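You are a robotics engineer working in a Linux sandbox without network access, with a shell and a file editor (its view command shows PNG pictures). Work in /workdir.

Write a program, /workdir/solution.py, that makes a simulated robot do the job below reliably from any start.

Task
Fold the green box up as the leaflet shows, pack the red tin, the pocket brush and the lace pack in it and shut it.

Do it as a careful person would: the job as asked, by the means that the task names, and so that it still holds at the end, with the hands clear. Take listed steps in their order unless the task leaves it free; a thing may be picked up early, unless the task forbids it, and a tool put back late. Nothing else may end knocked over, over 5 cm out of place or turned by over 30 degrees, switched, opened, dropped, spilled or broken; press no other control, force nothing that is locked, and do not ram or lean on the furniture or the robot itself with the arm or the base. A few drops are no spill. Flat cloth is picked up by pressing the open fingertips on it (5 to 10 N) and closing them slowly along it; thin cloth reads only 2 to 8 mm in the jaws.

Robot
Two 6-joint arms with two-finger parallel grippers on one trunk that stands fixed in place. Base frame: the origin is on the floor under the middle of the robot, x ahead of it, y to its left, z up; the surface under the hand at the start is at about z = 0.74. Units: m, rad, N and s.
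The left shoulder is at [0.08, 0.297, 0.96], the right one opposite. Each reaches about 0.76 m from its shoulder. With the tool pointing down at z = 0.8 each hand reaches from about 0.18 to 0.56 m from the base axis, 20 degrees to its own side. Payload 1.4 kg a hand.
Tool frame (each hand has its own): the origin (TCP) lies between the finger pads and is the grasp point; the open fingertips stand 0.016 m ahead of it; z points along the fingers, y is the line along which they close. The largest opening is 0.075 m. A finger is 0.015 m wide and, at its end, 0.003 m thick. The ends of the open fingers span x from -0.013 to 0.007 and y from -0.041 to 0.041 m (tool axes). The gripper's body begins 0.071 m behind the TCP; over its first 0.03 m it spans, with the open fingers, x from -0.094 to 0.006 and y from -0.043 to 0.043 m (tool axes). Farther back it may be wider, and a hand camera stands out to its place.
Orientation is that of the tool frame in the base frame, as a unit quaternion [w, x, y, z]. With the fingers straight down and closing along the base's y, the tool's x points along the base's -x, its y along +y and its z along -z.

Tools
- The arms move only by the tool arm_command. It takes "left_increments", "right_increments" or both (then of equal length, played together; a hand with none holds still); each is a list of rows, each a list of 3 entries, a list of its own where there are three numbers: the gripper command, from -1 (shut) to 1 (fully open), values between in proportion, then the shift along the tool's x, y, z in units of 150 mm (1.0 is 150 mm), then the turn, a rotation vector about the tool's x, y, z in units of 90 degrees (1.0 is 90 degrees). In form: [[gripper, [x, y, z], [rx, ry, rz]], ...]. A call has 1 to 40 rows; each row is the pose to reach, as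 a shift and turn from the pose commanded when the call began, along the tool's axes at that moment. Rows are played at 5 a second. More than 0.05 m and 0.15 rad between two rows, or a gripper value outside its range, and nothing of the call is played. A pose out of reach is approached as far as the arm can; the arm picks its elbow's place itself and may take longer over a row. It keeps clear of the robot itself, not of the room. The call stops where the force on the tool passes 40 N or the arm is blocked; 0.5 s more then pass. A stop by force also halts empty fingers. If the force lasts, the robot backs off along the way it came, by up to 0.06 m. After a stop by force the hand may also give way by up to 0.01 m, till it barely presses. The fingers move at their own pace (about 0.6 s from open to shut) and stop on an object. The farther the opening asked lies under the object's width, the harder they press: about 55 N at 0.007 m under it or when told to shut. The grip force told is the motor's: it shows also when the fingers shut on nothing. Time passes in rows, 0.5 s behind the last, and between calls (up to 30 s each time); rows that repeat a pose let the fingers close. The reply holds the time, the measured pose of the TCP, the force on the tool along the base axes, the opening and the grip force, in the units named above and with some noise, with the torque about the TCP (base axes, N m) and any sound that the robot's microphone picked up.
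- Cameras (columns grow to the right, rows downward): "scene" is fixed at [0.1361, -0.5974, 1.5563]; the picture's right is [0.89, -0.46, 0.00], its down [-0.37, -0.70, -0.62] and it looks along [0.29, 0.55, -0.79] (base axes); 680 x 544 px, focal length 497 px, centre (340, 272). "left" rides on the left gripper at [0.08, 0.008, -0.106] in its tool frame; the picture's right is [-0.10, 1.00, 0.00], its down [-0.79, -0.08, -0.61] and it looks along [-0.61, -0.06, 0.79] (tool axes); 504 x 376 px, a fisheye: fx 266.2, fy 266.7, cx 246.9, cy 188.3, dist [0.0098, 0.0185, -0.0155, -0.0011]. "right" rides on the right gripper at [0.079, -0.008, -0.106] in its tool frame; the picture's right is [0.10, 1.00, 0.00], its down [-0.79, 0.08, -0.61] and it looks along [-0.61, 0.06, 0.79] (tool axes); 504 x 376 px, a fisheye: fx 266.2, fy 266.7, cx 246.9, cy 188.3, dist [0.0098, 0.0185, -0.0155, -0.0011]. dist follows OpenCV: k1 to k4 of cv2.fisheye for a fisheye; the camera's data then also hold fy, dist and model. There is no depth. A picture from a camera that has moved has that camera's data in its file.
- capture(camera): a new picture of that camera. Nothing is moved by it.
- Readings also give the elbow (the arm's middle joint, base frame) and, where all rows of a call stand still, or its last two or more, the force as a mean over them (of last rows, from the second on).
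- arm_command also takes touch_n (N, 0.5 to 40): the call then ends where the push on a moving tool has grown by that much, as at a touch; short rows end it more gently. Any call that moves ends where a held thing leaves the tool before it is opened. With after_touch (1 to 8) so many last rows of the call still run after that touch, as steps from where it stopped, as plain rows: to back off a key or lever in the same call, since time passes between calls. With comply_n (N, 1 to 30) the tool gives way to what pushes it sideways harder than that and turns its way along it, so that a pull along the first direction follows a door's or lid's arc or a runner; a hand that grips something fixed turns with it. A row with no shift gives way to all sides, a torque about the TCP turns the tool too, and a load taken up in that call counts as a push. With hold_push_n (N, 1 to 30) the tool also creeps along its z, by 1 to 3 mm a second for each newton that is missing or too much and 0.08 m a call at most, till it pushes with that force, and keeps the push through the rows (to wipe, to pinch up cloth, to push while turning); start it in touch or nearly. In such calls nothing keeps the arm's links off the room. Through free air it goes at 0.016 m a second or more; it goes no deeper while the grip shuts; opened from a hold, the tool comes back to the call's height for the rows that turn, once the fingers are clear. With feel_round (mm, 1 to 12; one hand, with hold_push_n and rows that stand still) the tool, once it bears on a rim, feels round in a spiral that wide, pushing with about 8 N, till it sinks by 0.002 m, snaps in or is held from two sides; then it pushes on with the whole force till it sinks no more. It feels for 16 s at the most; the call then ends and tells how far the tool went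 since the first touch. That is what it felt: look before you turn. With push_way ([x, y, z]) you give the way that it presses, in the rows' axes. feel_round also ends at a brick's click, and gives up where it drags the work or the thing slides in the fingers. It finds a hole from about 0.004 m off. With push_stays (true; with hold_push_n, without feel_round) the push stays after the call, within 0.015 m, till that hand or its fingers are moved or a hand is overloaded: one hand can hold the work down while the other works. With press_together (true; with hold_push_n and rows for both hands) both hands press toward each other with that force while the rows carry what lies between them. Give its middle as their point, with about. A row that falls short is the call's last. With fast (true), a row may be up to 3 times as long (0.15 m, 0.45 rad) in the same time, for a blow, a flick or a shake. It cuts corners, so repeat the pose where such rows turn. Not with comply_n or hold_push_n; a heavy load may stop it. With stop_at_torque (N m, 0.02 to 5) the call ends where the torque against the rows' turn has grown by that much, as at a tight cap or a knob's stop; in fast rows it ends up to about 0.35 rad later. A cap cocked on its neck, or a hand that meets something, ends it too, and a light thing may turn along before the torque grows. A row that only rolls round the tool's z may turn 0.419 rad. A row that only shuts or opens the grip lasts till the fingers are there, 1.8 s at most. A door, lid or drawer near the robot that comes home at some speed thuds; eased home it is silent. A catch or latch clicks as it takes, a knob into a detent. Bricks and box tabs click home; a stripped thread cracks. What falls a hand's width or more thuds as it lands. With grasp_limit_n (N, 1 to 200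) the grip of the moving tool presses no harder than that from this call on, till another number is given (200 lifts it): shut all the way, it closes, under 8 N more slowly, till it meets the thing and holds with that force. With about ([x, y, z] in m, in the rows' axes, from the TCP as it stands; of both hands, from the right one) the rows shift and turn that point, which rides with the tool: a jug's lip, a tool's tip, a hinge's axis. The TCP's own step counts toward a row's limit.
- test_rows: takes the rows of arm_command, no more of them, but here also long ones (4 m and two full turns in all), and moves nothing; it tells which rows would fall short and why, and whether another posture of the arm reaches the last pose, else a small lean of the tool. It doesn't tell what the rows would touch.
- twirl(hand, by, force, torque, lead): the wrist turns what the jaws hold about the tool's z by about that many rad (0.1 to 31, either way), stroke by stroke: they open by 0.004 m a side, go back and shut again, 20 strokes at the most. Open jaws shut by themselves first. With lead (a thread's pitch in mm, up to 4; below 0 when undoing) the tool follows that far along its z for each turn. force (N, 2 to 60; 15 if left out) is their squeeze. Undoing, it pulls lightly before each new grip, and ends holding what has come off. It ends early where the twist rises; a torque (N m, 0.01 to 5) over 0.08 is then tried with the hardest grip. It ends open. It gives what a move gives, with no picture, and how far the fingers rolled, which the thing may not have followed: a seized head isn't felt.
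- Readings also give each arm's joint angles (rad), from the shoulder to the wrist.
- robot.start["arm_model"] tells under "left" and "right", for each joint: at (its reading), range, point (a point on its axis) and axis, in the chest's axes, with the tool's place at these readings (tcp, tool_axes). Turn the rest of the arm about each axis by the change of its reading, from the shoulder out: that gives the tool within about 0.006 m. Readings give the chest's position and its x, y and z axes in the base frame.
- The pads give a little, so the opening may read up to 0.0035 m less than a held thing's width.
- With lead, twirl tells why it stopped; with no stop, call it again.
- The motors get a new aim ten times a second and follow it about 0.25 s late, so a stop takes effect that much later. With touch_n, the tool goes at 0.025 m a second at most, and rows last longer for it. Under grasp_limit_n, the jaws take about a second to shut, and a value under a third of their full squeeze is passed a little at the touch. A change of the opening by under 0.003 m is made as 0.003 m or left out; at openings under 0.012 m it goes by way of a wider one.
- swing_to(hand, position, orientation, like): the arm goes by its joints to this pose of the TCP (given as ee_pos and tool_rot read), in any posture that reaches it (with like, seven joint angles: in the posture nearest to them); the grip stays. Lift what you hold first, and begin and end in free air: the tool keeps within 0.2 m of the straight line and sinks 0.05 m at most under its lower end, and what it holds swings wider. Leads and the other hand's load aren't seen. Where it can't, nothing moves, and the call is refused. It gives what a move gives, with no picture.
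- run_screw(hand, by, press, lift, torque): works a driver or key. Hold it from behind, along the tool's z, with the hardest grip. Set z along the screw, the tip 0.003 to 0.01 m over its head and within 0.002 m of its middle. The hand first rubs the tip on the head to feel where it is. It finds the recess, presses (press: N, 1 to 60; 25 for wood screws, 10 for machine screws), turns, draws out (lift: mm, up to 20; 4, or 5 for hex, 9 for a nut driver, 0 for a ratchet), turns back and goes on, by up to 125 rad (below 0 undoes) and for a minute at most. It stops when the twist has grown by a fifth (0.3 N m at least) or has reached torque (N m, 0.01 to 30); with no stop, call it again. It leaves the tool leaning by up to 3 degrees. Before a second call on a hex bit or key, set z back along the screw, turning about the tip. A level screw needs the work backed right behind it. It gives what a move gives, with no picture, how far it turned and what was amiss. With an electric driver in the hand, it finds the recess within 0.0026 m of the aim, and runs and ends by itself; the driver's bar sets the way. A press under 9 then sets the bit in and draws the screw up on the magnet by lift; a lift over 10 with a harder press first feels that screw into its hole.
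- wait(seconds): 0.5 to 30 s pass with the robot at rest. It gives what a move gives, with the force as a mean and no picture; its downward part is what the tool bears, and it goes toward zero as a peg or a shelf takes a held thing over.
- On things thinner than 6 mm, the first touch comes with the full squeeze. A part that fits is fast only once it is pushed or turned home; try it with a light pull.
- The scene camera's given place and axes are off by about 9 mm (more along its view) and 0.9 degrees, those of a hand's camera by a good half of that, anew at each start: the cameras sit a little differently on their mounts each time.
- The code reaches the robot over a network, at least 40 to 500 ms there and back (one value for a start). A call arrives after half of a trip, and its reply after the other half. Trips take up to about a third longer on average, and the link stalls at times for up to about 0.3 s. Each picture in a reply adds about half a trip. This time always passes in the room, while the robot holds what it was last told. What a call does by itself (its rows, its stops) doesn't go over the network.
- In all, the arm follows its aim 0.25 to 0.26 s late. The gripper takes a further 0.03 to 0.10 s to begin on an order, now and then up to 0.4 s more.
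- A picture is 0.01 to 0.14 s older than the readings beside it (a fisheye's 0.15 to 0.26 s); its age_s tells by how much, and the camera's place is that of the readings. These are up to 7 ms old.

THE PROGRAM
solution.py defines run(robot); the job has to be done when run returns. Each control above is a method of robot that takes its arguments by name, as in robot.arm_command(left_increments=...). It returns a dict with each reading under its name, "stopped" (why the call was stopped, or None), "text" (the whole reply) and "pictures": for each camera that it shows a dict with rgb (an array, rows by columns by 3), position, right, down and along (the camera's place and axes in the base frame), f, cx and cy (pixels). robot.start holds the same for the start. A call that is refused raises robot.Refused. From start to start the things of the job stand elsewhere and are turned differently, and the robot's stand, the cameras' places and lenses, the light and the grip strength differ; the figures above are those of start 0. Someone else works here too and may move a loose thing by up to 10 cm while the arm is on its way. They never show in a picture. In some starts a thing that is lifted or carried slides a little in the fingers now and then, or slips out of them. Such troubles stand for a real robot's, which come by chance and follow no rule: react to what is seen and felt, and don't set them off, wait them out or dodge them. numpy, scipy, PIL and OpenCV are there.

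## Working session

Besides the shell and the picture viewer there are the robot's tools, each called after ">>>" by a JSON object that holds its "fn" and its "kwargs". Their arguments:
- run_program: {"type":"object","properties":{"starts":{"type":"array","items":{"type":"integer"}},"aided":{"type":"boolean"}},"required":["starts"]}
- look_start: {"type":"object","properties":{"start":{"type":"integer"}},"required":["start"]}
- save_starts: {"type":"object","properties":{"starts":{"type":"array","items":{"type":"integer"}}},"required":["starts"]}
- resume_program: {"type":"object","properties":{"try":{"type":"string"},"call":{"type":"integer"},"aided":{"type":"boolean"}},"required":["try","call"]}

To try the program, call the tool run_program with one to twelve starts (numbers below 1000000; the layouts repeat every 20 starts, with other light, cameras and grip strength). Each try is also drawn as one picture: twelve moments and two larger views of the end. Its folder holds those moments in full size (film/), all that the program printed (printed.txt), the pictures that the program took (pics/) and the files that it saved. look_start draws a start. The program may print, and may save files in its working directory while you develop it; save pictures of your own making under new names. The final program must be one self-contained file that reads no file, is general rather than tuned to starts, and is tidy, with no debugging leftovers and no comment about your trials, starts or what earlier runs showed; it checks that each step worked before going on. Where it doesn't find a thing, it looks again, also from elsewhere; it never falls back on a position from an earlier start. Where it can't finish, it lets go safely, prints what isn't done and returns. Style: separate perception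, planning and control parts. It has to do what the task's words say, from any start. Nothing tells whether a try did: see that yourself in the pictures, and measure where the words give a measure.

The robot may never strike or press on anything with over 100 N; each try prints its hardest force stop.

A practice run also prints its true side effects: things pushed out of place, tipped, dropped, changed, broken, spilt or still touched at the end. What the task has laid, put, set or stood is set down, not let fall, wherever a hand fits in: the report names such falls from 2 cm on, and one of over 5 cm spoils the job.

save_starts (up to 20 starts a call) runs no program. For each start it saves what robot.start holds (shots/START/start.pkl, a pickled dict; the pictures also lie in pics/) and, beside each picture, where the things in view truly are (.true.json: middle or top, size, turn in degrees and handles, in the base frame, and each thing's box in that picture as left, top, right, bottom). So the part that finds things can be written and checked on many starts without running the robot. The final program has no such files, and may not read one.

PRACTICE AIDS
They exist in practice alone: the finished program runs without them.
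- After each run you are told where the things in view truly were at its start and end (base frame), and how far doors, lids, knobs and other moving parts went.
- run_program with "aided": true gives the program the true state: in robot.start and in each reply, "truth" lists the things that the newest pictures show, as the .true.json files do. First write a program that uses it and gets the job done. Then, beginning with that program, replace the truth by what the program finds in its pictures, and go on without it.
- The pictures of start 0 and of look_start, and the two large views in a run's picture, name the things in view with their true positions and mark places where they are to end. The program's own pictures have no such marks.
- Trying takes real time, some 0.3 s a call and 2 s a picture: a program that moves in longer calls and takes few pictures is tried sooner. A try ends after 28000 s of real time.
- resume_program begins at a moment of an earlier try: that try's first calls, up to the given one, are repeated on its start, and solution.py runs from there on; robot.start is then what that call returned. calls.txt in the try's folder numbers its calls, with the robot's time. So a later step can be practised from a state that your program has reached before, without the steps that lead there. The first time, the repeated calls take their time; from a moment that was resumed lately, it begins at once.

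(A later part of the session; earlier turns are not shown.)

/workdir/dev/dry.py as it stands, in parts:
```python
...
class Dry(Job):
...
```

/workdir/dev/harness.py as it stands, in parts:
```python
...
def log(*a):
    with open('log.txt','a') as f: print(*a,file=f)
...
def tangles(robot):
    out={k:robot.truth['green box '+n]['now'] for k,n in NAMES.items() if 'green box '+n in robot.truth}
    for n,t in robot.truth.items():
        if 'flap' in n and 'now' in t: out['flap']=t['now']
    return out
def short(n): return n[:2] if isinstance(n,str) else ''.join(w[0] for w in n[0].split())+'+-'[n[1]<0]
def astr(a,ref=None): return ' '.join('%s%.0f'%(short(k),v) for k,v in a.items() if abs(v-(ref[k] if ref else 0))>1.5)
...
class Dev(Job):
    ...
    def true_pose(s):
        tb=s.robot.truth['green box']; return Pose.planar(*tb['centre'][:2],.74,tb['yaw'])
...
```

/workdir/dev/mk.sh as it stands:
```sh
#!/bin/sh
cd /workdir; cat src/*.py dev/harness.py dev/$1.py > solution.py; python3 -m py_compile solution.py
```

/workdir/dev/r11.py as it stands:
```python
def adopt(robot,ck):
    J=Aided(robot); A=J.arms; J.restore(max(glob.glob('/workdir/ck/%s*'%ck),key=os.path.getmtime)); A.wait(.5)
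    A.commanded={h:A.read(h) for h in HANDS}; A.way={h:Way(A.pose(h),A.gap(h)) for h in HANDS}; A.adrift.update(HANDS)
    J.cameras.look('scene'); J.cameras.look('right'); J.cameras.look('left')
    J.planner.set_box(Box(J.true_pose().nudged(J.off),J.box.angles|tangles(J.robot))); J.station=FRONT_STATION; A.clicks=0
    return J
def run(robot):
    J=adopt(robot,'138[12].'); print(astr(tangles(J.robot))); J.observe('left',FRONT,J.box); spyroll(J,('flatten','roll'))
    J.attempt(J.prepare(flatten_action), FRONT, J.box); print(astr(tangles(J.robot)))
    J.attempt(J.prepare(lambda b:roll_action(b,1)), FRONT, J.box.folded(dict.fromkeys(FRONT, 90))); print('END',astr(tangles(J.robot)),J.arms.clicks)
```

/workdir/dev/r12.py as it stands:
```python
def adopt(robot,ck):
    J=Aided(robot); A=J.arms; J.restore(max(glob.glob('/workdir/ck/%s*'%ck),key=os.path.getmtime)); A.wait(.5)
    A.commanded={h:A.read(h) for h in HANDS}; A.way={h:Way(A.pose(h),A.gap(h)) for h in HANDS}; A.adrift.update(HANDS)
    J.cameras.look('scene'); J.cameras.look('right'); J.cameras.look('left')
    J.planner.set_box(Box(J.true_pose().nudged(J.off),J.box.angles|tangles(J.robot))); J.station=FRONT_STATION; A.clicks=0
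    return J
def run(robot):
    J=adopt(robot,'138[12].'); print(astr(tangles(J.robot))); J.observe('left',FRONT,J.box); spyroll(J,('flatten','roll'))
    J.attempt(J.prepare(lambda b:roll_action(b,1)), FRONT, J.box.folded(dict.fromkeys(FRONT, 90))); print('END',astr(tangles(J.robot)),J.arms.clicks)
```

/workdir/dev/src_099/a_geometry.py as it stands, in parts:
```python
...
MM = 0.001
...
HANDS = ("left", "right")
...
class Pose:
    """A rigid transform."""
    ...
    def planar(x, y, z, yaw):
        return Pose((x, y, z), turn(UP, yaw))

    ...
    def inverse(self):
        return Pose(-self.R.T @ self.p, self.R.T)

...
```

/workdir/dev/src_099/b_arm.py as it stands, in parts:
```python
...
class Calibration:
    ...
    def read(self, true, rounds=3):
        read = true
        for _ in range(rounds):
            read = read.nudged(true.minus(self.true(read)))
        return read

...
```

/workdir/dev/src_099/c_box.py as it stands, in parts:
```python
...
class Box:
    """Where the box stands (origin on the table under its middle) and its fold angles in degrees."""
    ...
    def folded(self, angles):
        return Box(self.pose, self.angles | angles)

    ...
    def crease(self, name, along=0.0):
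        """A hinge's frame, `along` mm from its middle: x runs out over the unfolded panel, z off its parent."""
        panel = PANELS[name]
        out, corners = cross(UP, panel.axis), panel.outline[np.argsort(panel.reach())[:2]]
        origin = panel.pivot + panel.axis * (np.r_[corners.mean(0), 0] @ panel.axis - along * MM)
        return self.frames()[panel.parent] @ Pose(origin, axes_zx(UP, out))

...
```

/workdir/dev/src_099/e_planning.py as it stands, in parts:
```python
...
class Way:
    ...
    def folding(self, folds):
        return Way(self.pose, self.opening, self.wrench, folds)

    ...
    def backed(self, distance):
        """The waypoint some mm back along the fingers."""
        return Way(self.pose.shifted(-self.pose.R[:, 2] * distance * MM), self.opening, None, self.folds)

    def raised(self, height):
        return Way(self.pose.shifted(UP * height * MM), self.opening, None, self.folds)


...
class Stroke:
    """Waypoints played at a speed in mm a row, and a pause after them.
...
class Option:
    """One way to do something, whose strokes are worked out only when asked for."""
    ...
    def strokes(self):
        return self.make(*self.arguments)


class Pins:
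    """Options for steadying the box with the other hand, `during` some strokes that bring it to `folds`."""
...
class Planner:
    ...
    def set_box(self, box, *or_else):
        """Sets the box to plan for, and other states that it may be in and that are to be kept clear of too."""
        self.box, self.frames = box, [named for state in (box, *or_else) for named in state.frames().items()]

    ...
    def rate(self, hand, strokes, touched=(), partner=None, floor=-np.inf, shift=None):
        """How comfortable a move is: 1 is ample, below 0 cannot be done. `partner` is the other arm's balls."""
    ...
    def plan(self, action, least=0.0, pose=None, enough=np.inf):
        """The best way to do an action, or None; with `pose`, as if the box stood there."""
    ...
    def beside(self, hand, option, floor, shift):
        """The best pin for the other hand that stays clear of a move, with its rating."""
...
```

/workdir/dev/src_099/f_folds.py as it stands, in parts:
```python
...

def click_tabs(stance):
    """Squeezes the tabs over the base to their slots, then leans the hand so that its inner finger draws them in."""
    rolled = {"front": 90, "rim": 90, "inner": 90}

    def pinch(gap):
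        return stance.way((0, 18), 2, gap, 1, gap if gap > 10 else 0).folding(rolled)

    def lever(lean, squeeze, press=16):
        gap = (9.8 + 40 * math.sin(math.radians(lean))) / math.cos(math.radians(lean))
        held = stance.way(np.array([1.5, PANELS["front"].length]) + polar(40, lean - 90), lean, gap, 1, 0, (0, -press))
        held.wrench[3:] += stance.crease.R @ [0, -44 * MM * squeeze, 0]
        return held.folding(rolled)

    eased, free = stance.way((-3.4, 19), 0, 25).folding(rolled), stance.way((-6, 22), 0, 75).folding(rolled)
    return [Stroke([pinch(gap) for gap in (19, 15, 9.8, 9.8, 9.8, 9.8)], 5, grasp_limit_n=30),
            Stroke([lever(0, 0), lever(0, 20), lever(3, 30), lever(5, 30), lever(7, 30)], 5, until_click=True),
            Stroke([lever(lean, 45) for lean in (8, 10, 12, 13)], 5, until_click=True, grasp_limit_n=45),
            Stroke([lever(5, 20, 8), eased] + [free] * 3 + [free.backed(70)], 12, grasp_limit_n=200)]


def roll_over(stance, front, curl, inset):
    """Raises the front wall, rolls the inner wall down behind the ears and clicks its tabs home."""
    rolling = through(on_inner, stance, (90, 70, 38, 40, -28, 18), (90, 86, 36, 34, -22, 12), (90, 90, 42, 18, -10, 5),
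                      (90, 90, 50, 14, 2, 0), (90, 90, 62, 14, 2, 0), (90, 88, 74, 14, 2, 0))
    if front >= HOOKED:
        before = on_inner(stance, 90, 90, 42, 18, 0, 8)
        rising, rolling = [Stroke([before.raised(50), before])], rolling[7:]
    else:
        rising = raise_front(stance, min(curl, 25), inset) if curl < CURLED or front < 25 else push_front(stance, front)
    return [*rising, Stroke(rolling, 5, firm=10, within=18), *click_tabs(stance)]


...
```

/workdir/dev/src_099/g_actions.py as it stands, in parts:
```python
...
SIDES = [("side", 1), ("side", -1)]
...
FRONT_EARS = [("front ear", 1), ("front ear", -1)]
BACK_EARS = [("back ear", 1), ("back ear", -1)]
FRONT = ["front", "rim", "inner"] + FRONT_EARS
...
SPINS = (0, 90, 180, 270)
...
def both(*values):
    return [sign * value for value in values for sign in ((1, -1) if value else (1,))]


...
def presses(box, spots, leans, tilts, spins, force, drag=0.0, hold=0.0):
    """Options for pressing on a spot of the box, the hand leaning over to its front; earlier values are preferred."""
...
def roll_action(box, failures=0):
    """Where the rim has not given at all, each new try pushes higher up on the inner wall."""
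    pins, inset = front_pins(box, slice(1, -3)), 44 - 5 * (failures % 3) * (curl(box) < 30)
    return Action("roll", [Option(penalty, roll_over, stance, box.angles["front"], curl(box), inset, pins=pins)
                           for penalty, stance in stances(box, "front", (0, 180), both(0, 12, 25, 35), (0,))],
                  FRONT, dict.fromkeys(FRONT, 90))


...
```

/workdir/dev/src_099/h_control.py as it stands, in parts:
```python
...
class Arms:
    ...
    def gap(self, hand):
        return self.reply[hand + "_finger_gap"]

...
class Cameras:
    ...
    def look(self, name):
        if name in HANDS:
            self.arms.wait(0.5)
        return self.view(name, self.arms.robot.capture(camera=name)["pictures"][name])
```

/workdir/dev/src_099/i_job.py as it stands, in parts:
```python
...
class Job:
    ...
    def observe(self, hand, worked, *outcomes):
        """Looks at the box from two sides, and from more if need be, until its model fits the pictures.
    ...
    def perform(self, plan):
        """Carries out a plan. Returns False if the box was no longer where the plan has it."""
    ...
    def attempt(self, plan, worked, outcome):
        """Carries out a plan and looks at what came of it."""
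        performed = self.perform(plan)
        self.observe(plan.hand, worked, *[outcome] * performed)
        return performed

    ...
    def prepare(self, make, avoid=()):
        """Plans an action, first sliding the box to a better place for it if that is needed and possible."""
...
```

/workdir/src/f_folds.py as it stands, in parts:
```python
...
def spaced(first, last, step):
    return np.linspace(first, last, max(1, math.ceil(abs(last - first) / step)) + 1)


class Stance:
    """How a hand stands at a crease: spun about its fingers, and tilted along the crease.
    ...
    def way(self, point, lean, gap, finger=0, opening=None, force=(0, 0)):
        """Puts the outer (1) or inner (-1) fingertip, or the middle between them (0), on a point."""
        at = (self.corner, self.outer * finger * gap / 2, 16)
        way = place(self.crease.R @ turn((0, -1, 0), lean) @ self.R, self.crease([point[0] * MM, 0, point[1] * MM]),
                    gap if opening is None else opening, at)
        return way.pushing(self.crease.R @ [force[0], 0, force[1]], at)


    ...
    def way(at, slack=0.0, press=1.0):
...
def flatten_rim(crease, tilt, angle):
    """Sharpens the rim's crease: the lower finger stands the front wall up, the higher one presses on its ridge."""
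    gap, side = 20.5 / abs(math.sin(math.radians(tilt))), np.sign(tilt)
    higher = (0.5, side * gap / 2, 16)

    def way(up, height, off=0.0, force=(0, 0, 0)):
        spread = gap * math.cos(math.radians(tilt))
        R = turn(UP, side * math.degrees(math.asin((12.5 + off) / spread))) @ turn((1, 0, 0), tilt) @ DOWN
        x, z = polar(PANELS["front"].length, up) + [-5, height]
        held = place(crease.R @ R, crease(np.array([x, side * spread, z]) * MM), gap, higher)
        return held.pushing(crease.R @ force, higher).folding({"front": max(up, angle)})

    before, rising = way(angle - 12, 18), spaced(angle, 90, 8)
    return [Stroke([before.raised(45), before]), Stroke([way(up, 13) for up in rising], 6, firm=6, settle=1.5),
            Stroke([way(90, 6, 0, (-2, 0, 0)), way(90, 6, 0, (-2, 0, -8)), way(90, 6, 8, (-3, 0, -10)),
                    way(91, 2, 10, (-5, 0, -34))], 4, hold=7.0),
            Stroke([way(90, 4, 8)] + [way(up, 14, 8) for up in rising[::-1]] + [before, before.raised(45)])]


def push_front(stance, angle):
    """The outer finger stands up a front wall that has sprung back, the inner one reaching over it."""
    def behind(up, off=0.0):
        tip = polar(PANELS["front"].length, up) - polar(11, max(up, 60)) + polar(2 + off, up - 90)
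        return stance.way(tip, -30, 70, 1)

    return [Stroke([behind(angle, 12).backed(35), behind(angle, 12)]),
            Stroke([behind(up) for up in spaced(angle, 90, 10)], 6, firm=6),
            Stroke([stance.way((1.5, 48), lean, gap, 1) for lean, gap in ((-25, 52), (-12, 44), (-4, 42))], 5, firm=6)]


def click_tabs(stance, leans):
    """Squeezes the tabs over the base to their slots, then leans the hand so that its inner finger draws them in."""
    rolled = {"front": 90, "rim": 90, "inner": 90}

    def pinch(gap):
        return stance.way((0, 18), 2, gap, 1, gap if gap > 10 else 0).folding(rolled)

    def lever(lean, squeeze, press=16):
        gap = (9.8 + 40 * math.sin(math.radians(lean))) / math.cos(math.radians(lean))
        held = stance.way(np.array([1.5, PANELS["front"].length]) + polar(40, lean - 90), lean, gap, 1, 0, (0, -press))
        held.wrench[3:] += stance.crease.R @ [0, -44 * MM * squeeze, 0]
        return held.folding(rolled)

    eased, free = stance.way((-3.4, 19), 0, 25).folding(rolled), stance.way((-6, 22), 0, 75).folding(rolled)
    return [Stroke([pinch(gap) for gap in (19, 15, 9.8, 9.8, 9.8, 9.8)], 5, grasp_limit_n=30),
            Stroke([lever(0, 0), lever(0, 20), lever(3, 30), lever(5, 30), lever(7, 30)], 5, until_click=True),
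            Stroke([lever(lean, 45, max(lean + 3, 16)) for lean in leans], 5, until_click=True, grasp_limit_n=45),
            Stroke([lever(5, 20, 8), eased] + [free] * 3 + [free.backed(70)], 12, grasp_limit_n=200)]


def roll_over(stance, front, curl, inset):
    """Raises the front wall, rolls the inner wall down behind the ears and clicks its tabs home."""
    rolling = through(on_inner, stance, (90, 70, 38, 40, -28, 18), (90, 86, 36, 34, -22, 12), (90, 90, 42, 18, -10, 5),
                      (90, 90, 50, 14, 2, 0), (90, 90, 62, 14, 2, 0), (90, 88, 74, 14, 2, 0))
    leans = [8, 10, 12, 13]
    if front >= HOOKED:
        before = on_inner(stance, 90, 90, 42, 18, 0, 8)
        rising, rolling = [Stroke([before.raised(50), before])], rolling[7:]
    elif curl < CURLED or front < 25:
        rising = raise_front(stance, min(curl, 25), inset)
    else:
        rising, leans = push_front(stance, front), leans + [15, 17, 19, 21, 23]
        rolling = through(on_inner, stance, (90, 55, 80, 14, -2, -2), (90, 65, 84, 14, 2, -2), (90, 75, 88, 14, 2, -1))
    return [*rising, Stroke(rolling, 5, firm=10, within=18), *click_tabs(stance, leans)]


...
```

```bash
cd /workdir && cat dev/all.py; sed -n 60,129p src/b_arm.py; cat > dev/q6.py <<'E'
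import sys; sys.argv=sys.argv[:1]
exec(open('/workdir/dev/dry.py').read())
J=Dry(19)
ang=dict.fromkeys(SIDES+FRONT_EARS+BACK_EARS,90)|{'front':52,'rim':35,'inner':75}
for pose in [(0.37,-0.08,170),(0.377,-0.044,161),(0.379,-0.184,7),(0.367,-0.139,194),(0.42,-0.161,153)]:
    box=Box(Pose.planar(pose[0],pose[1],.74,pose[2])).folded(ang); P=J.planner; P.set_box(box); print(pose)
    res=[]
    for spin,tilt,along in itertools.product((0,180),both(0,12,25),both(0,35)):
        st=Stance(box.crease('front',along),spin,tilt); o=Option(0,roll_over,st,52,110,44)
        for h in HANDS:
            r=P.rate(h,o.strokes[:-2],FRONT)
            if r<.3: continue
            o.pins=Pins(presses(box,[(x,-76,65) for x in both(45,65)],(-30,-45,-60,30,50),both(0,25,45),SPINS,20),FRONT,dict.fromkeys(FRONT,90),slice(-4,-3))
            rr,pn=P.beside(h,o,0.05,None)
            if pn:
                q=[k for k in o.pins.options if 'strokes' in k.__dict__ and k.strokes is pn][0]
                res.append((round(min(r,rr),2),h,spin,tilt,along,round(r,2),round(rr,2),q.arguments))
    for x in sorted(res,key=lambda x:-x[0])[:6]: print('  ',x)
E
time python3 dev/q6.py
```

```text
import glob
for f in sorted(glob.glob('/workdir/src/*.py'))+['/workdir/dev/harness.py']: exec(compile(open(f).read(),f,'exec'))
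def offline(ck=None,cls=None,start=9):
    class R: start=None; Refused=Exception
    R.start=pickle.load(open('/workdir/shots/%d/start.pkl'%start,'rb')); J=(cls or Aided)(R())
    if ck is not None: J.restore(max(glob.glob('/workdir/ck/%s*'%ck),key=os.path.getmtime))
    return J

def forward(hand, joints):
    """The tool pose at given joint angles."""
    heading, lift, elbow, nod, swing, roll = joints
    out = np.array([math.cos(heading), math.sin(heading), 0.0])

    def pitched(angle):
        return math.sin(angle) * out + math.cos(angle) * UP

    link, back = pitched(lift + elbow + nod), pitched(lift + elbow + nod + math.pi / 2)
    wrist = (ARM_BASE[hand] + 0.02 * out + UPPER_ARM * pitched(lift) + FOREARM * pitched(lift + elbow - 0.24)
             + WRIST_LINK * link)
    z = math.cos(swing) * link + math.sin(swing) * cross(UP, out)
    R = axes_zx(z, math.cos(roll) * back + math.sin(roll) * cross(z, back))
    return Pose(wrist - R @ WRIST_IN_TOOL, R)


# Balls (x, y, z, radius in mm, tool frame) that cover one finger, from its pad outward, and the rest of the hand.
FINGER_BALLS = np.array([[4, 1.5, 13, 3], [-1, 1.5, 13, 3], [-6, 1.5, 13, 3], [3, 3, 3, 4], [-15, 3, 3, 4],
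                         [1, 5.5, -12, 6], [-14, 5.5, -12, 6], [-28, 5.5, -12, 6], [-2, 10, -28, 10],
                         [-22, 10, -28, 10], [-42, 10, -30, 10], [-6, 15, -46, 14], [-34, 15, -48, 14],
                         [-62, 15, -54, 12], [-6, 15, -64, 14], [-42, 15, -64, 14], [-80, 15, -65, 13]]) * MM
HAND_BALLS = np.array([[x, y, -86, 16] for x in (-9, -32, -56, -79) for y in (-30, 0, 30)]
                      + [[-44, 0, -112, 34], [-44, 0, -140, 34], [-44, 0, -166, 38],
                         [25, 0, -115, 10], [52, 0, -115, 10], [83, 0, -112, 20]]) * MM
FINGER_COUNT, WRIST_BALLS = 2 * len(FINGER_BALLS), slice(-11, -9)


def arm_balls(hand, pose, gap):
    """Centres and radii of balls that cover an arm; the fingers' come first."""
    finger = FINGER_BALLS + [0, gap / 2, 0, 0]
    tool = np.vstack([finger, finger * [1, -1, 1, 1], HAND_BALLS])
    posture = Posture(hand, pose)
    _, shoulder, elbow, knuckle, wrist, _ = posture.points
    links = [wrist + 0.05 * posture.axes[4], wrist - 0.05 * posture.axes[4], *np.linspace(knuckle, elbow, 5),
             *np.linspace(elbow, shoulder, 5)[1:]]
    return np.vstack([pose(tool[:, :3]), links]), np.r_[tool[:, 3], 0.034, 0.034, np.full(9, 0.05)]


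class Calibration:
    """Maps what an arm's motors report to where its tool and camera truly are.

    The values are six joint offsets, the sag of four joints per N m, the lean of the base and the camera's offset.
    """

    MEAN = np.r_[np.radians([0, -0.1, 0.2, 0, 0, 0]), np.radians([0.045, 0.06, 0.61, 1.5]), np.radians([0, -0.8]),
                 np.zeros(6)]
    SPREAD = np.r_[np.radians([1.3, 0.45, 0.45, 2.4, 1.8, 2.0]), np.radians([0.015, 0.04, 0.08, 0.3]),
                   np.radians([0.25, 0.35]), [0.0055] * 3, [0.007] * 3]

    def __init__(self, hand, values=None):
        self.hand = hand
        self.values = self.MEAN.copy() if values is None else values
        self.lean = Pose.hinge(ARM_BASE[hand], np.r_[self.values[10:12], 0])

    def true(self, read, posture=None):
        posture = posture or Posture(self.hand, read)
        errors = self.values[:6] + np.r_[0, self.values[6:10], 0] * posture.gravity_torques()
        return self.lean @ posture.turned(read, errors)

    def read(self, true, rounds=3):
        read = true
        for _ in range(rounds):
            read = read.nudged(true.minus(self.true(read)))
        return read

    def mount(self, nominal):
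        return nominal.nudged(self.values[12:])


(0.37, -0.08, 170)
   (1.0, 'left', 0, -25, 35, 1.0, 1.0, ((-65, -76, 65), -45, -25, 0))
   (0.27, 'left', 0, -12, 35, 1.0, 0.27, ((-65, -76, 65), -60, -25, 90))
   (0.27, 'left', 0, -25, 0, 1.0, 0.27, ((-65, -76, 65), -60, -25, 90))
(0.377, -0.044, 161)
   (0.41, 'left', 0, -25, 0, 0.67, 0.41, ((-65, -76, 65), -45, -25, 90))
(0.379, -0.184, 7)
   (0.62, 'right', 180, 25, -35, 1.0, 0.62, ((65, -76, 65), -60, 0, 270))
   (0.54, 'right', 180, -12, 0, 0.54, 0.75, ((-45, -76, 65), -60, 0, 90))
   (0.19, 'right', 180, -12, -35, 1.0, 0.19, ((-65, -76, 65), -60, 0, 90))
(0.367, -0.139, 194)
   (0.54, 'left', 180, -12, 0, 0.54, 0.62, ((-65, -76, 65), -60, 0, 90))
   (0.38, 'right', 0, -12, 35, 1.0, 0.38, ((-65, -76, 65), 50, -25, 90))
   (0.38, 'right', 0, -25, 0, 1.0, 0.38, ((-65, -76, 65), 50, -25, 90))
(0.42, -0.161, 153)
   (1.0, 'left', 0, -25, 35, 1.0, 1.0, ((-65, -76, 65), -45, -25, 0))
   (0.27, 'left', 0, -25, 0, 0.88, 0.27, ((-65, -76, 65), -60, -25, 90))
real	0m21.883s
user	0m19.662s
sys	0m2.343s
```

```bash
cd /workdir && python3 - <<'E'
s=open('dev/r12.py').read()
s+='''
def click_tabs(stance, leans):
    rolled = {"front": 90, "rim": 90, "inner": 90}
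    def pinch(gap, z=18, press=0, lean=2):
        return stance.way((0+ (1 if z>20 else 0), z), lean, gap, 1, gap if gap > 10 else 0, (0,-press)).folding(rolled)
    S=[Stroke([pinch(19), pinch(15)],5)]
    for N,z in ((7,42),(12,42),(12,50),(18,46)):
        S+=[Stroke([pinch(15), pinch(15,z)],5), Stroke([pinch(9.8,z)]*6,5,grasp_limit_n=N)]
        S+=[Stroke([pinch(9.8,z,F)]*2,5) for F in (8,14,20,26,32) if F<2.6*N+8]
        S+=[Stroke([pinch(9.8,z-8,0)]*2+[pinch(15,z-8)]*3,5)]
    eased, free = stance.way((-3.4, 19), 0, 25).folding(rolled), stance.way((-6, 22), 0, 75).folding(rolled)
    return S+[Stroke([eased],5),Stroke([eased],5),Stroke([eased] + [free] * 3 + [free.backed(70)], 12, grasp_limit_n=200)]
'''
open('dev/r13.py','w').write(s)
E
sh dev/mk.sh r13
```

```text
(no output)
```

>>> {"fn": "resume_program", "kwargs": {"try": "099_start219", "call": 587, "aided": true}}

```text
start 219: the program ran to its end; ended at 1821 s after 192 calls; force stops 0; side effects: none; picture: runs/104_start219/film.png
truly, at the start (base frame, m): green box middle [0.313, -0.161, 0.741], turned -167.0 degrees; red tin middle [0.386, 0.136, 0.757], turned 92.0 degrees; green box inside top [0.313, -0.163, 0.743], turned -167.0 degrees; pocket brush middle [0.301, 0.133, 0.758], turned 92.0 degrees; lace pack middle [0.221, 0.131, 0.756], turned 92.0 degrees; goods board middle [0.311, 0.134, 0.744], turned 92.0 degrees; green box front wall middle [0.289, -0.053, 0.741], turned to -0.0 degrees (shut 90.0, open 0.0); green box wall top middle [0.282, -0.021, 0.741], turned to -0.0 degrees (shut 90.0, open 0.0); green box inner wall middle [0.275, 0.01, 0.741], turned to -0.0 degrees (shut 90.0, open 0.0); green box left side middle [0.431, -0.135, 0.741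], turned to 0.0 degrees (shut 90.0, open 0.0); green box right side middle [0.195, -0.187, 0.741], turned to -0.0 degrees (shut 90.0, open 0.0); green box left front ear middle [0.407, -0.03, 0.741], turned to -0.0 degrees (shut 90.0, open 0.0); green box right front ear middle [0.172, -0.082, 0.741], turned to -0.0 degrees (shut 90.0, open 0.0); green box back wall middle [0.337, -0.269, 0.741], turned to -0.0 degrees (shut 90.0, open 0.0); green box left back ear middle [0.454, -0.24, 0.741], turned to 0.0 degrees (shut 90.0, open 0.0); green box right back ear middle [0.219, -0.292, 0.741], turned to 0.0 degrees (shut 90.0, open 0.0)
truly, at the end (base frame, m): green box middle [0.384, -0.056, 0.742], turned 160.0 degrees; red tin middle [0.386, 0.136, 0.757], turned 92.0 degrees; green box inside top [0.383, -0.058, 0.743], turned 160.0 degrees; pocket brush middle [0.301, 0.133, 0.758], turned 92.0 degrees; lace pack middle [0.221, 0.131, 0.756], turned 92.0 degrees; green box inner wall middle [0.414, 0.029, 0.803], turned to 74.9 degrees (shut 90.0, open 0.0); green box wall top middle [0.424, 0.055, 0.791], turned to 35.0 degrees (shut 90.0, open 0.0); green box front wall middle [0.418, 0.038, 0.765], turned to 52.0 degrees (shut 90.0, open 0.0); green box left front ear middle [0.468, -0.003, 0.77], turned to 89.3 degrees (shut 90.0, open 0.0); green box right front ear middle [0.353, 0.039, 0.77], turned to 88.0 degrees (shut 90.0, open 0.0); green box left side middle [0.469, -0.087, 0.771], turned to 91.5 degrees (shut 90.0, open 0.0); green box right side middle [0.298, -0.025, 0.771], turned to 90.8 degrees (shut 90.0, open 0.0); green box left back ear middle [0.415, -0.151, 0.77], turned to 88.8 degrees (shut 90.0, open 0.0); green box right back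 ear middle [0.299, -0.11, 0.77], turned to 88.2 degrees (shut 90.0, open 0.0); goods board middle [0.311, 0.134, 0.744], turned 92.0 degrees; green box back wall middle [0.347, -0.16, 0.741], turned to -0.0 degrees (shut 90.0, open 0.0)
truly, parts that move: green box front wall turns from 90 (shut) to 0 (open) degrees: -0 at the start, -0 to 90.5 on the way, 52 at the end; green box wall top turns from 90 (shut) to 0 (open) degrees: -0 at the start, -0 to 60.9 on the way, 35 at the end; green box inner wall turns from 90 (shut) to 0 (open) degrees: -0 at the start, -0 to 122.2 on the way, 74.9 at the end; green box left side turns from 90 (shut) to 0 (open) degrees: 0 at the start, 0 to 91.5 on the way, 91.5 at the end; green box right side turns from 90 (shut) to 0 (open) degrees: -0 at the start, -0 to 90.8 on the way, 90.8 at the end; green box left front ear turns from 90 (shut) to 0 (open) degrees: -0 at the start, -0 to 90.5 on the way, 89.3 at the end; green box right front ear turns from 90 (shut) to 0 (open) degrees: -0 at the start, -0 to 90.5 on the way, 88 at the end; green box back wall turns from 90 (shut) to 0 (open) degrees: -0 at the start, -0 to -0 on the way, -0 at the end
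fr52 ri35 in75 s+90 fe+87 be+88 s-91 fe-89 be-89
END fr52 ri35 in75 s+91 fe+88 be+88 s-92 fe-89 be-89 0
```

```bash
cd /workdir && cp dev/solution_099.py solution.py; cat runs/104_start219/log.txt | sed -E 's/ +/ /g' | cut -c1-150 | tail -n +16
```

```text
13 tip [-30. 26.] lag [-1. 1.] g30 e [-2. -3.] F3 fr90 ri46 in104 s+90 s-91 box [-1. -3.] 0
14 tip [-27. 21.] lag [-1. -1.] g27 e [-2. -3.] F2 fr90 ri48 in108 s+90 s-91 box [-1. -3.] 0
15 tip [-24. 20.] lag [-1. -0.] g24 e [-2. -3.] F4 fr90 ri49 in111 s+90 s-91 box [-1. -3.] 0
16 tip [-21. 20.] lag [-1. 1.] g22 e [-2. -3.] F3 fr90 ri50 in113 s+90 s-91 box [-1. -3.] 0
17 tip [-12. 19.] lag [2. 1.] g15 e [-2. -3.] F2 fr90 ri52 in121 s+90 s-91 box [-1. -3.] 0
18 tip [-11. 28.] lag [ 3. -14.] g15 e [0. 0.] F2 fr90 ri51 in120 s+90 s-91 box [-1. -3.] 0
19 tip [-7. 30.] lag [ 1. -12.] g11 e [0. 0.] F3 fr90 ri55 in122 s+90 s-91 box [-1. -3.] 0
20 tip [-7. 28.] lag [ 2. -14.] g10 e [0. 0.] F3 fr90 ri56 in121 s+90 s-91 box [-1. -3.] 0
21 tip [-7. 20.] lag [ 1. -22.] g10 e [0. 0.] F11 fr90 ri59 in121 s+90 s-91 box [-1. -3.] 0
22 tip [-6. 18.] lag [ 2. -23.] g9 e [0. 0.] F10 fr90 ri59 in120 s+90 s-91 box [-1. -3.] 0
23 tip [-6. 17.] lag [ 2. -25.] g9 e [0. 0.] F17 fr90 ri60 in120 s+90 s-91 box [-1. -3.] 0
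24 tip [-13. 24.] lag [ 1. -10.] g15 e [0. 0.] F2 fr90 ri54 in118 s+90 s-91 box [-1. -3.] 0
25 tip [-12. 31.] lag [ 2. -11.] g15 e [0. 0.] F2 fr90 ri52 in118 s+90 s-91 box [-1. -3.] 0
26 tip [-7. 31.] lag [ 1. -11.] g9 e [0. 0.] F1 fr90 ri58 in121 s+91 s-92 box [-1. -3.] 0
27 tip [-7. 29.] lag [ 1. -13.] g9 e [0. 0.] F3 fr90 ri60 in120 s+91 s-92 box [-1. -3.] 0
28 tip [-6. 27.] lag [ 3. -14.] g9 e [0. 0.] F9 fr90 ri60 in120 s+91 s-92 box [-1. -3.] 0
29 tip [-6. 25.] lag [ 2. -17.] g9 e [0. 0.] F13 fr90 ri60 in119 s+91 s-92 box [-1. -3.] 0
30 tip [-6. 17.] lag [ 2. -25.] g9 e [0. 0.] F16 fr90 ri60 in119 s+91 s-92 box [-1. -3.] 0
31 tip [-5. -1.] lag [ 3. -43.] g9 e [0. 0.] F17 fr90 ri61 in119 s+91 s-92 box [-1. -3.] 0
32 tip [-12. 20.] lag [ 2. -13.] g15 e [0. 0.] F2 fr90 ri52 in119 s+91 s-92 box [-1. -3.] 0
33 tip [-12. 35.] lag [ 2. -14.] g16 e [0. 0.] F3 fr90 ri50 in118 s+91 s-92 box [-1. -3.] 0
34 tip [-7. 36.] lag [ 2. -14.] g10 e [0. 0.] F4 fr90 ri56 in122 s+91 s-92 box [-1. -3.] 0
35 tip [-6. 34.] lag [ 2. -16.] g9 e [0. 0.] F2 fr90 ri59 in120 s+91 s-92 box [-1. -3.] 0
36 tip [-6. 33.] lag [ 2. -17.] g9 e [0. 0.] F6 fr90 ri60 in120 s+91 s-92 box [-1. -3.] 0
37 tip [-6. 30.] lag [ 2. -19.] g9 e [0. 0.] F11 fr90 ri60 in119 s+91 s-92 box [-1. -3.] 0
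38 tip [-5. 22.] lag [ 3. -27.] g9 e [0. 0.] F14 fr90 ri60 in119 s+91 s-92 box [-1. -3.] 0
39 tip [-5. 8.] lag [ 3. -42.] g9 e [0. 0.] F16 fr90 ri61 in119 s+91 s-92 box [-1. -3.] 0
40 tip [-11. 25.] lag [ 3. -17.] g15 e [0. 0.] F4 fr90 ri53 in118 s+91 s-92 box [-2. -4.] 0
41 tip [-12. 32.] lag [ 2. -13.] g16 e [0. 0.] F7 fr90 ri51 in118 s+91 s-92 box [-2. -4.] 0
42 tip [-6. 33.] lag [ 2. -13.] g9 e [0. 0.] F4 fr90 ri58 in122 s+91 s-92 box [-2. -4.] 0
43 tip [-6. 31.] lag [ 2. -15.] g9 e [0. 0.] F5 fr90 ri58 in121 s+91 s-92 box [-2. -4.] 0
44 tip [-6. 30.] lag [ 2. -16.] g8 e [0. 0.] F9 fr90 ri59 in121 s+91 s-92 box [-2. -4.] 0
45 tip [-6. 28.] lag [ 2. -17.] g8 e [0. 0.] F13 fr90 ri59 in120 s+91 s-92 box [-2. -4.] 0
46 tip [-6. 27.] lag [ 2. -19.] g9 e [0. 0.] F18 fr90 ri59 in120 s+91 s-92 box [-2. -4.] 0
47 tip [-5. 25.] lag [ 2. -21.] g9 e [0. 0.] F26 fr90 ri60 in120 s+91 s-92 box [-2. -4.] 0
48 tip [-12. 33.] lag [ 2. -5.] g15 e [0. 0.] F5 fr90 ri53 in115 s+91 s-92 box [-2. -4.] 0
49 tip [-16. 24.] lag [-2. 5.] g23 e [0. 0.] F2 fr89 ri50 in110 s+91 s-92 box [-2. -5.] 0
50 tip [-17. 21.] lag [-2. 2.] g23 e [0. 0.] F3 fr89 ri50 in111 s+91 s-92 box [-2. -5.] 0
51 tip [-43. 87.] lag [ 0. -5.] g75 e [0. 0.] F1 fr52 ri35 in75 s+91 s-92 box [-2. 0.] 0
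746 t1821 o63 roll l r0.59 p0.00#0 pin ~2 ~2: fr53 ri22 in90 TRUE ri35 in75 | v5 0.88 at (384,-43,162) d [-1 1] -0.2
```

```bash
cd /workdir && python3 - <<'E'
p='src/f_folds.py'; s=open(p).read()
s=s.replace('''def click_tabs(stance, leans):''','''def click_tabs(stance):''')
s=s.replace('''Stroke([lever(lean, 45, max(lean + 3, 16)) for lean in leans], 5,''','''Stroke([lever(lean, 45) for lean in (8, 10, 12, 13)], 5,''')
s=s.replace('''    leans = [8, 10, 12, 13]
''','')
s=s.replace('''        rising, leans = push_front(stance, front), leans + [15, 17, 19, 21, 23]
''','''        rising = push_front(stance, front)
''')
s=s.replace('*click_tabs(stance, leans)]','*click_tabs(stance)]')
old=s[s.index('            Stroke([way(90, 6, 0, (-2, 0, 0))'):s.index('            Stroke([way(90, 4, 8)]')]
s=s.replace(old,'''            Stroke(pressing, 4, hold=7.0, firm=6),
''')
s=s.replace('''    before, rising = way(angle - 12, 18), spaced(angle, 90, 8)
''','''    before, rising = way(angle - 12, 18), spaced(angle, 90, 8)
    pressing = [way(90, 7.5 - force / 6, np.interp(force, (6, 18), (0, 5)), (0, 0, -force))
                for force in (0, 6, 12, 17, 21, 25, 28, 31)]
''')
open(p,'w').write(s)
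s=open('dev/r11.py').read()
s=s[:s.index('def run(')]+'''
def spyflat(J):
    move=J.arms.move; perform=J.perform; st={'on':None}
    def pf(plan):
        st.update(on=plan.hand if plan.action.name=='flatten' else None,n=0,box=J.box,t0=J.true_pose())
        try: return perform(plan)
        finally: st['on']=None
    J.perform=pf
    def mv(ways,speed=42,**o):
        r=move(ways,speed,**o); h=st['on']
        if h and h in ways and speed<20:
            st['n']+=1
            if st['n']>6:
                J.cameras.look('scene'); A=J.arms; I=st['box'].crease('front').inverse(); t=tangles(J.robot); T=A.pose(h); W=A.way[h].pose
                d=st['t0'].inverse()@J.true_pose(); tips=[np.array([.5,s*A.gap(h)*500,16])*MM for s in (1,-1)]
                log(st['n'],*[(I(T(o_))*1000).round() for o_ in tips],'want',*[(I(W(o_))*1000)[[0,2]].round() for o_ in tips],'e',(I.R@A.effort[h]).round(),'F',(I.R@A.force(h)).round(),*['%s%.0f'%(short(n),t[n]) for n in ['front','rim','inner']],'box',(d.p[:2]*1000).round(),J.robot.truth['green box'].get('tilt',''))
        return r
    J.arms.move=mv
def run(robot):
    J=adopt(robot,'138[12].'); print(astr(tangles(J.robot))); J.observe('left',FRONT,J.box); spyflat(J)
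    J.attempt(J.prepare(flatten_action), FRONT, J.box); print(astr(tangles(J.robot)))
    if tangles(J.robot)['rim']>47:
        J.attempt(J.prepare(lambda b:roll_action(b,1)), FRONT, J.box.folded(dict.fromkeys(FRONT, 90))); print('END',astr(tangles(J.robot)),J.arms.clicks)
'''
open('dev/r14.py','w').write(s)
E
diff src/f_folds.py dev/src_099/f_folds.py; sh dev/mk.sh r14
```

```text
209,210d208
<     pressing = [way(90, 7.5 - force / 6, np.interp(force, (6, 18), (0, 5)), (0, 0, -force))
<                 for force in (0, 6, 12, 17, 21, 25, 28, 31)]
212c210,211
<             Stroke(pressing, 4, hold=7.0, firm=6),
---
>             Stroke([way(90, 6, 0, (-2, 0, 0)), way(90, 6, 0, (-2, 0, -8)), way(90, 6, 8, (-3, 0, -10)),
>                     way(91, 2, 10, (-5, 0, -34))], 4, hold=7.0),
254,255d252
<     elif curl < CURLED or front < 25:
<         rising = raise_front(stance, min(curl, 25), inset)
257,258c254
<         rising = push_front(stance, front)
<         rolling = through(on_inner, stance, (90, 55, 80, 14, -2, -2), (90, 65, 84, 14, 2, -2), (90, 75, 88, 14, 2, -1))
---
>         rising = raise_front(stance, min(curl, 25), inset) if curl < CURLED or front < 25 else push_front(stance, front)
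```

>>> {"fn": "resume_program", "kwargs": {"try": "099_start219", "call": 587, "aided": true}}

```text
start 219: the program ran to its end; ended at 1604 s after 84 calls; force stops 0; side effects: none; picture: runs/105_start219/film.png
truly, at the start (base frame, m): green box middle [0.313, -0.161, 0.741], turned -167.0 degrees; red tin middle [0.386, 0.136, 0.757], turned 92.0 degrees; green box inside top [0.313, -0.163, 0.743], turned -167.0 degrees; pocket brush middle [0.301, 0.133, 0.758], turned 92.0 degrees; lace pack middle [0.221, 0.131, 0.756], turned 92.0 degrees; goods board middle [0.311, 0.134, 0.744], turned 92.0 degrees; green box front wall middle [0.289, -0.053, 0.741], turned to -0.0 degrees (shut 90.0, open 0.0); green box wall top middle [0.282, -0.021, 0.741], turned to -0.0 degrees (shut 90.0, open 0.0); green box inner wall middle [0.275, 0.01, 0.741], turned to -0.0 degrees (shut 90.0, open 0.0); green box left side middle [0.431, -0.135, 0.741], turned to 0.0 degrees (shut 90.0, open 0.0); green box right side middle [0.195, -0.187, 0.741], turned to -0.0 degrees (shut 90.0, open 0.0); green box left front ear middle [0.407, -0.03, 0.741], turned to -0.0 degrees (shut 90.0, open 0.0); green box right front ear middle [0.172, -0.082, 0.741], turned to -0.0 degrees (shut 90.0, open 0.0); green box back wall middle [0.337, -0.269, 0.741], turned to -0.0 degrees (shut 90.0, open 0.0); green box left back ear middle [0.454, -0.24, 0.741], turned to 0.0 degrees (shut 90.0, open 0.0); green box right back ear middle [0.219, -0.292, 0.741], turned to 0.0 degrees (shut 90.0, open 0.0)
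truly, at the end (base frame, m): green box middle [0.434, -0.12, 0.742], turned 145.0 degrees; red tin middle [0.386, 0.136, 0.757], turned 92.0 degrees; green box inside top [0.433, -0.121, 0.743], turned 145.0 degrees; pocket brush middle [0.301, 0.133, 0.758], turned 92.0 degrees; lace pack middle [0.221, 0.131, 0.756], turned 92.0 degrees; green box inner wall middle [0.49, -0.04, 0.8], turned to 75.0 degrees (shut 90.0, open 0.0); green box left front ear middle [0.53, -0.091, 0.77], turned to 89.3 degrees (shut 90.0, open 0.0); green box wall top middle [0.505, -0.019, 0.786], turned to 37.2 degrees (shut 90.0, open 0.0); green box left side middle [0.509, -0.172, 0.771], turned to 91.4 degrees (shut 90.0, open 0.0); green box front wall middle [0.493, -0.036, 0.762], turned to 44.5 degrees (shut 90.0, open 0.0); green box right front ear middle [0.429, -0.018, 0.771], turned to 86.3 degrees (shut 90.0, open 0.0); green box right side middle [0.359, -0.067, 0.771], turned to 89.5 degrees (shut 90.0, open 0.0); green box left back ear middle [0.44, -0.22, 0.77], turned to 88.9 degrees (shut 90.0, open 0.0); green box right back ear middle [0.338, -0.149, 0.771], turned to 88.3 degrees (shut 90.0, open 0.0); green box back wall middle [0.371, -0.21, 0.742], turned to 0.0 degrees (shut 90.0, open 0.0); leaflet middle [0.703, -0.18, 0.873], turned -98.0 degrees
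truly, parts that move: green box front wall turns from 90 (shut) to 0 (open) degrees: -0 at the start, -0 to 86.5 on the way, 44.5 at the end; green box wall top turns from 90 (shut) to 0 (open) degrees: -0 at the start, -0 to 64.9 on the way, 37.2 at the end; green box inner wall turns from 90 (shut) to 0 (open) degrees: -0 at the start, -0 to 75 on the way, 75 at the end; green box left side turns from 90 (shut) to 0 (open) degrees: 0 at the start, 0 to 91.4 on the way, 91.4 at the end; green box right side turns from 90 (shut) to 0 (open) degrees: -0 at the start, -0 to 89.7 on the way, 89.5 at the end; green box left front ear turns from 90 (shut) to 0 (open) degrees: -0 at the start, -0 to 89.5 on the way, 89.3 at the end; green box right front ear turns from 90 (shut) to 0 (open) degrees: -0 at the start, -0 to 89.4 on the way, 86.3 at the end; green box back wall turns from 90 (shut) to 0 (open) degrees: -0 at the start, -0 to -0 on the way, 0 at the end
fr52 ri35 in75 s+90 fe+87 be+88 s-91 fe-89 be-89
fr44 ri37 in75 s+90 fe+86 be+88 s-91 fe-89 be-89
```

```bash
cd /workdir && cp dev/solution_099.py solution.py; cat runs/105_start219/log.txt | sed -E 's/ +/ /g; s/\.( |\])/\1/g' | cut -c1-170
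```

```text
581 t1490 o56 pry r r0.74 p0.39#18 ~1: ri26 in86 TRUE ri35 in75 | v5 0.86 at (435,-105,147) d [ 4 -3] 0.5
7 [10 -3 51] [ -3 -40 72] want [ 6 50] [-7 71] e [-1 1 2] F [ 3 -6 -1] fr83 ri36 in75 box [0 0] 0
8 [ 7 -3 51] [ -6 -40 71] want [ 6 50] [-7 71] e [-1 1 2] F [ 2 -3 -0] fr86 ri36 in75 box [0 0] 0
9 [ 7 -3 49] [ -6 -40 70] want [ 6 45] [-7 66] e [-1 1 2] F [ 1 -2 -1] fr86 ri36 in75 box [0 0] 0
10 [ 8 0 43] [ -5 -37 63] want [ 6 44] [-7 65] e [-1 1 1] F [ 1 -2 5] fr86 ri36 in75 box [0 0] 0
11 [ 9 1 40] [ -6 -35 60] want [ 9 43] [-7 64] e [-2 0 1] F [ 2 -3 10] fr86 ri45 in75 box [0 0] 0
12 [11 2 37] [ -6 -34 57] want [11 42] [-7 63] e [-2 -0 1] F [ 0 -0 16] fr86 ri50 in75 box [0 0] 0
13 [12 4 33] [ -7 -32 53] want [11 41] [-7 62] e [-2 -1 1] F [ 0 -1 20] fr86 ri55 in75 box [0 0] 0
14 [11 5 32] [ -7 -31 51] want [11 41] [-7 62] e [-2 -1 2] F [ 0 -1 22] fr86 ri61 in75 box [0 0] 0
15 [13 5 31] [ -6 -31 50] want [11 40] [-7 61] e [-2 -2 3] F [-1 -3 25] fr85 ri64 in73 box [0 0] 0
16 [12 7 25] [ -6 -29 44] want [11 40] [-7 61] e [-2 -2 4] F [ 1 1 25] fr85 ri65 in71 box [0 0] 0
17 [50 -1 73] [ 37 -38 94] want [50 81] [ 37 101] e [-2 -2 5] F [-1 2 -0] fr44 ri37 in75 box [0 0] 0
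638 t1604 o59 flatten l r1.00 p0.06#3 pin ~0 ~2: fr46 in87 TRUE ri37 in75 | v5 0.90 at (436,-104,147) d [ 0 -1] 0.1
```

```bash
cd /workdir && python3 - <<'E'
p='src/f_folds.py'; s=open(p).read()
a=s.index('    before, rising = way(angle - 12, 18)'); b=s.index('def push_front')
s=s[:a]+'''    before, rising = way(angle - 12, 18), spaced(angle, 92, 8)
    pressing = [way(92, 7.5 - force / 6, np.interp(force, (8, 22), (0, 4)), (-4, 0, -force))
                for force in (0, 8, 16, 22, 27, 30, 32, 34)]
    return [Stroke([before.raised(45), before]), Stroke([way(up, 13) for up in rising], 6, firm=6, settle=1.5),
            *[Stroke([harder], 4) for harder in pressing[:-1]], Stroke(pressing[-1:], 4, hold=20.0),
            Stroke([way(90, 4, 4, (-2, 0, 0))] + [way(up, 16, 0) for up in rising[::-1]] + [before, before.raised(45)])]


'''+s[b:]
open(p,'w').write(s)
E
sh dev/mk.sh r14
```

```text
(no output)
```

>>> {"fn": "resume_program", "kwargs": {"try": "099_start219", "call": 587, "aided": true}}

```text
start 219: the program ran to its end; ended at 1602 s after 85 calls; force stops 0; side effects: none; picture: runs/106_start219/film.png
truly, at the start (base frame, m): green box middle [0.313, -0.161, 0.741], turned -167.0 degrees; red tin middle [0.386, 0.136, 0.757], turned 92.0 degrees; green box inside top [0.313, -0.163, 0.743], turned -167.0 degrees; pocket brush middle [0.301, 0.133, 0.758], turned 92.0 degrees; lace pack middle [0.221, 0.131, 0.756], turned 92.0 degrees; goods board middle [0.311, 0.134, 0.744], turned 92.0 degrees; green box front wall middle [0.289, -0.053, 0.741], turned to -0.0 degrees (shut 90.0, open 0.0); green box wall top middle [0.282, -0.021, 0.741], turned to -0.0 degrees (shut 90.0, open 0.0); green box inner wall middle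 [0.275, 0.01, 0.741], turned to -0.0 degrees (shut 90.0, open 0.0); green box left side middle [0.431, -0.135, 0.741], turned to 0.0 degrees (shut 90.0, open 0.0); green box right side middle [0.195, -0.187, 0.741], turned to -0.0 degrees (shut 90.0, open 0.0); green box left front ear middle [0.407, -0.03, 0.741], turned to -0.0 degrees (shut 90.0, open 0.0); green box right front ear middle [0.172, -0.082, 0.741], turned to -0.0 degrees (shut 90.0, open 0.0); green box back wall middle [0.337, -0.269, 0.741], turned to -0.0 degrees (shut 90.0, open 0.0); green box left back ear middle [0.454, -0.24, 0.741], turned to 0.0 degrees (shut 90.0, open 0.0); green box right back ear middle [0.219, -0.292, 0.741], turned to 0.0 degrees (shut 90.0, open 0.0)
truly, at the end (base frame, m): green box middle [0.398, -0.16, 0.742], turned 150.0 degrees; red tin middle [0.386, 0.136, 0.757], turned 92.0 degrees; green box inside top [0.397, -0.161, 0.743], turned 150.0 degrees; pocket brush middle [0.301, 0.133, 0.758], turned 92.0 degrees; lace pack middle [0.221, 0.131, 0.756], turned 92.0 degrees; green box inner wall middle [0.443, -0.083, 0.801], turned to 75.0 degrees (shut 90.0, open 0.0); green box wall top middle [0.457, -0.059, 0.791], turned to 38.5 degrees (shut 90.0, open 0.0); green box left front ear middle [0.491, -0.123, 0.77], turned to 89.2 degrees (shut 90.0, open 0.0); green box left side middle [0.476, -0.206, 0.771], turned to 91.4 degrees (shut 90.0, open 0.0); green box front wall middle [0.448, -0.074, 0.765], turned to 52.1 degrees (shut 90.0, open 0.0); green box right front ear middle [0.385, -0.059, 0.771], turned to 87.0 degrees (shut 90.0, open 0.0); green box right side middle [0.319, -0.113, 0.771], turned to 89.5 degrees (shut 90.0, open 0.0);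 green box left back ear middle [0.411, -0.259, 0.77], turned to 88.9 degrees (shut 90.0, open 0.0); green box right back ear middle [0.304, -0.196, 0.771], turned to 88.2 degrees (shut 90.0, open 0.0); green box back wall middle [0.342, -0.255, 0.742], turned to -0.0 degrees (shut 90.0, open 0.0); leaflet middle [0.703, -0.18, 0.873], turned -98.0 degrees
truly, parts that move: green box front wall turns from 90 (shut) to 0 (open) degrees: -0 at the start, -0 to 90.4 on the way, 52.1 at the end; green box wall top turns from 90 (shut) to 0 (open) degrees: -0 at the start, -0 to 67.1 on the way, 38.5 at the end; green box inner wall turns from 90 (shut) to 0 (open) degrees: -0 at the start, -0 to 75 on the way, 75 at the end; green box left side turns from 90 (shut) to 0 (open) degrees: 0 at the start, 0 to 91.4 on the way, 91.4 at the end; green box right side turns from 90 (shut) to 0 (open) degrees: -0 at the start, -0 to 89.7 on the way, 89.5 at the end; green box left front ear turns from 90 (shut) to 0 (open) degrees: -0 at the start, -0 to 90 on the way, 89.2 at the end; green box right front ear turns from 90 (shut) to 0 (open) degrees: -0 at the start, -0 to 90.1 on the way, 87 at the end; green box back wall turns from 90 (shut) to 0 (open) degrees: -0 at the start, -0 to 0.2 on the way, -0 at the end
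fr52 ri35 in75 s+90 fe+87 be+88 s-91 fe-89 be-89
fr52 ri38 in75 s+90 fe+87 be+88 s-91 fe-89 be-89
```

```bash
cd /workdir && cp dev/solution_099.py solution.py; cat runs/106_start219/log.txt | sed -E 's/ +/ /g; s/\.( |\])/\1/g' | cut -c1-170
```

```text
581 t1490 o56 pry r r0.74 p0.39#18 ~1: ri26 in86 TRUE ri35 in75 | v5 0.85 at (435,-105,147) d [ 4 -3] 0.5
7 [10 -4 51] [ -3 -41 71] want [ 5 50] [-8 71] e [-1 1 1] F [ 2 -2 -0] fr85 ri35 in75 box [-1 -2] 0
8 [ 9 -4 51] [ -4 -40 71] want [ 5 50] [-8 71] e [-1 1 1] F [ 2 -0 -2] fr86 ri35 in75 box [-1 -2] 0
9 [ 5 -4 51] [ -7 -41 72] want [ 5 50] [-8 71] e [-2 1 1] F [ 3 -7 -0] fr90 ri35 in75 box [-1 -2] 0
10 [ 3 -4 50] [-10 -41 71] want [ 5 45] [-8 66] e [-2 1 1] F [ 5 -1 2] fr90 ri35 in75 box [-1 -2] 0
11 [ 4 -1 41] [-10 -38 62] want [ 5 44] [-8 64] e [0 0 0] F [3 1 8] fr90 ri38 in75 box [-1 -2] 0
12 [ 5 1 36] [-11 -36 56] want [ 8 42] [-8 63] e [0 0 0] F [ 4 4 15] fr90 ri54 in75 box [-1 -2] 0
13 [ 6 3 32] [-11 -33 51] want [ 9 41] [-8 62] e [0 0 0] F [ 2 0 21] fr90 ri64 in75 box [-1 -2] 0
14 [ 6 6 25] [-12 -31 44] want [ 9 40] [-8 61] e [0 0 0] F [ 2 -2 24] fr90 ri66 in75 box [-1 -2] 0
15 [ 7 7 24] [-12 -30 43] want [ 9 40] [-8 61] e [0 0 0] F [ 2 -3 27] fr90 ri67 in75 box [-1 -2] 0
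 ! 614 arm_command stopped in row 4 (left hand): the arm was blocked (hand on something outside); the commanded pose is now the measured one
16 [ 6 -15 47] [-11 -49 70] want [ 6 47] [-11 70] e [0 0 0] F [0 5 1] fr54 ri38 in75 box [-7 29] 0
 stopped left stopped in row 4 (left hand): the arm wa [0 0 0]
 ! 616 arm_command left hand out of reach, approached as far as the arm can: row 1 (row 1: the arm can't take that pose from this posture; short by 0.0 m and 0.052 rad)
17 [13 3 35] [-12 -48 65] want [10 42] [-15 75] e [0 0 0] F [ 0 1 -1] fr52 ri38 in75 box [-8 30] 0
639 t1602 o59 flatten l r0.91 p0.06#3 pin ~0 ~2: ri39 in74 | v5 0.84 at (401,-145,151) d [ 7 53] 4.4
```

```bash
cd /workdir && python3 - <<'E'
p='src/f_folds.py'; s=open(p).read()
a=s.index('    before, rising = way(angle - 12, 18)'); b=s.index('def push_front')
s=s[:a]+'''    before, rising = way(angle - 12, 18), spaced(angle, 92, 8)
    pressing = [way(92, 6 - force / 7, off, (-3, 0, -force)) for force, off in ((0, 0), (10, 0), (13, 9), (20, 11), (25, 12), (28, 12))]
    return [Stroke([before.raised(45), before]), Stroke([way(up, 13) for up in rising], 6, firm=6, settle=1.5),
            *[Stroke([harder], 4) for harder in pressing[:-1]], Stroke(pressing[-1:], 4, hold=20.0), Stroke(pressing[-1:], 4),
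            Stroke([way(90, 4, 8)] + [way(up, 14, 8) for up in rising[::-1]] + [before, before.raised(45)])]


'''+s[b:]
open(p,'w').write(s)
E
sh dev/mk.sh r14
```

```text
(no output)
```

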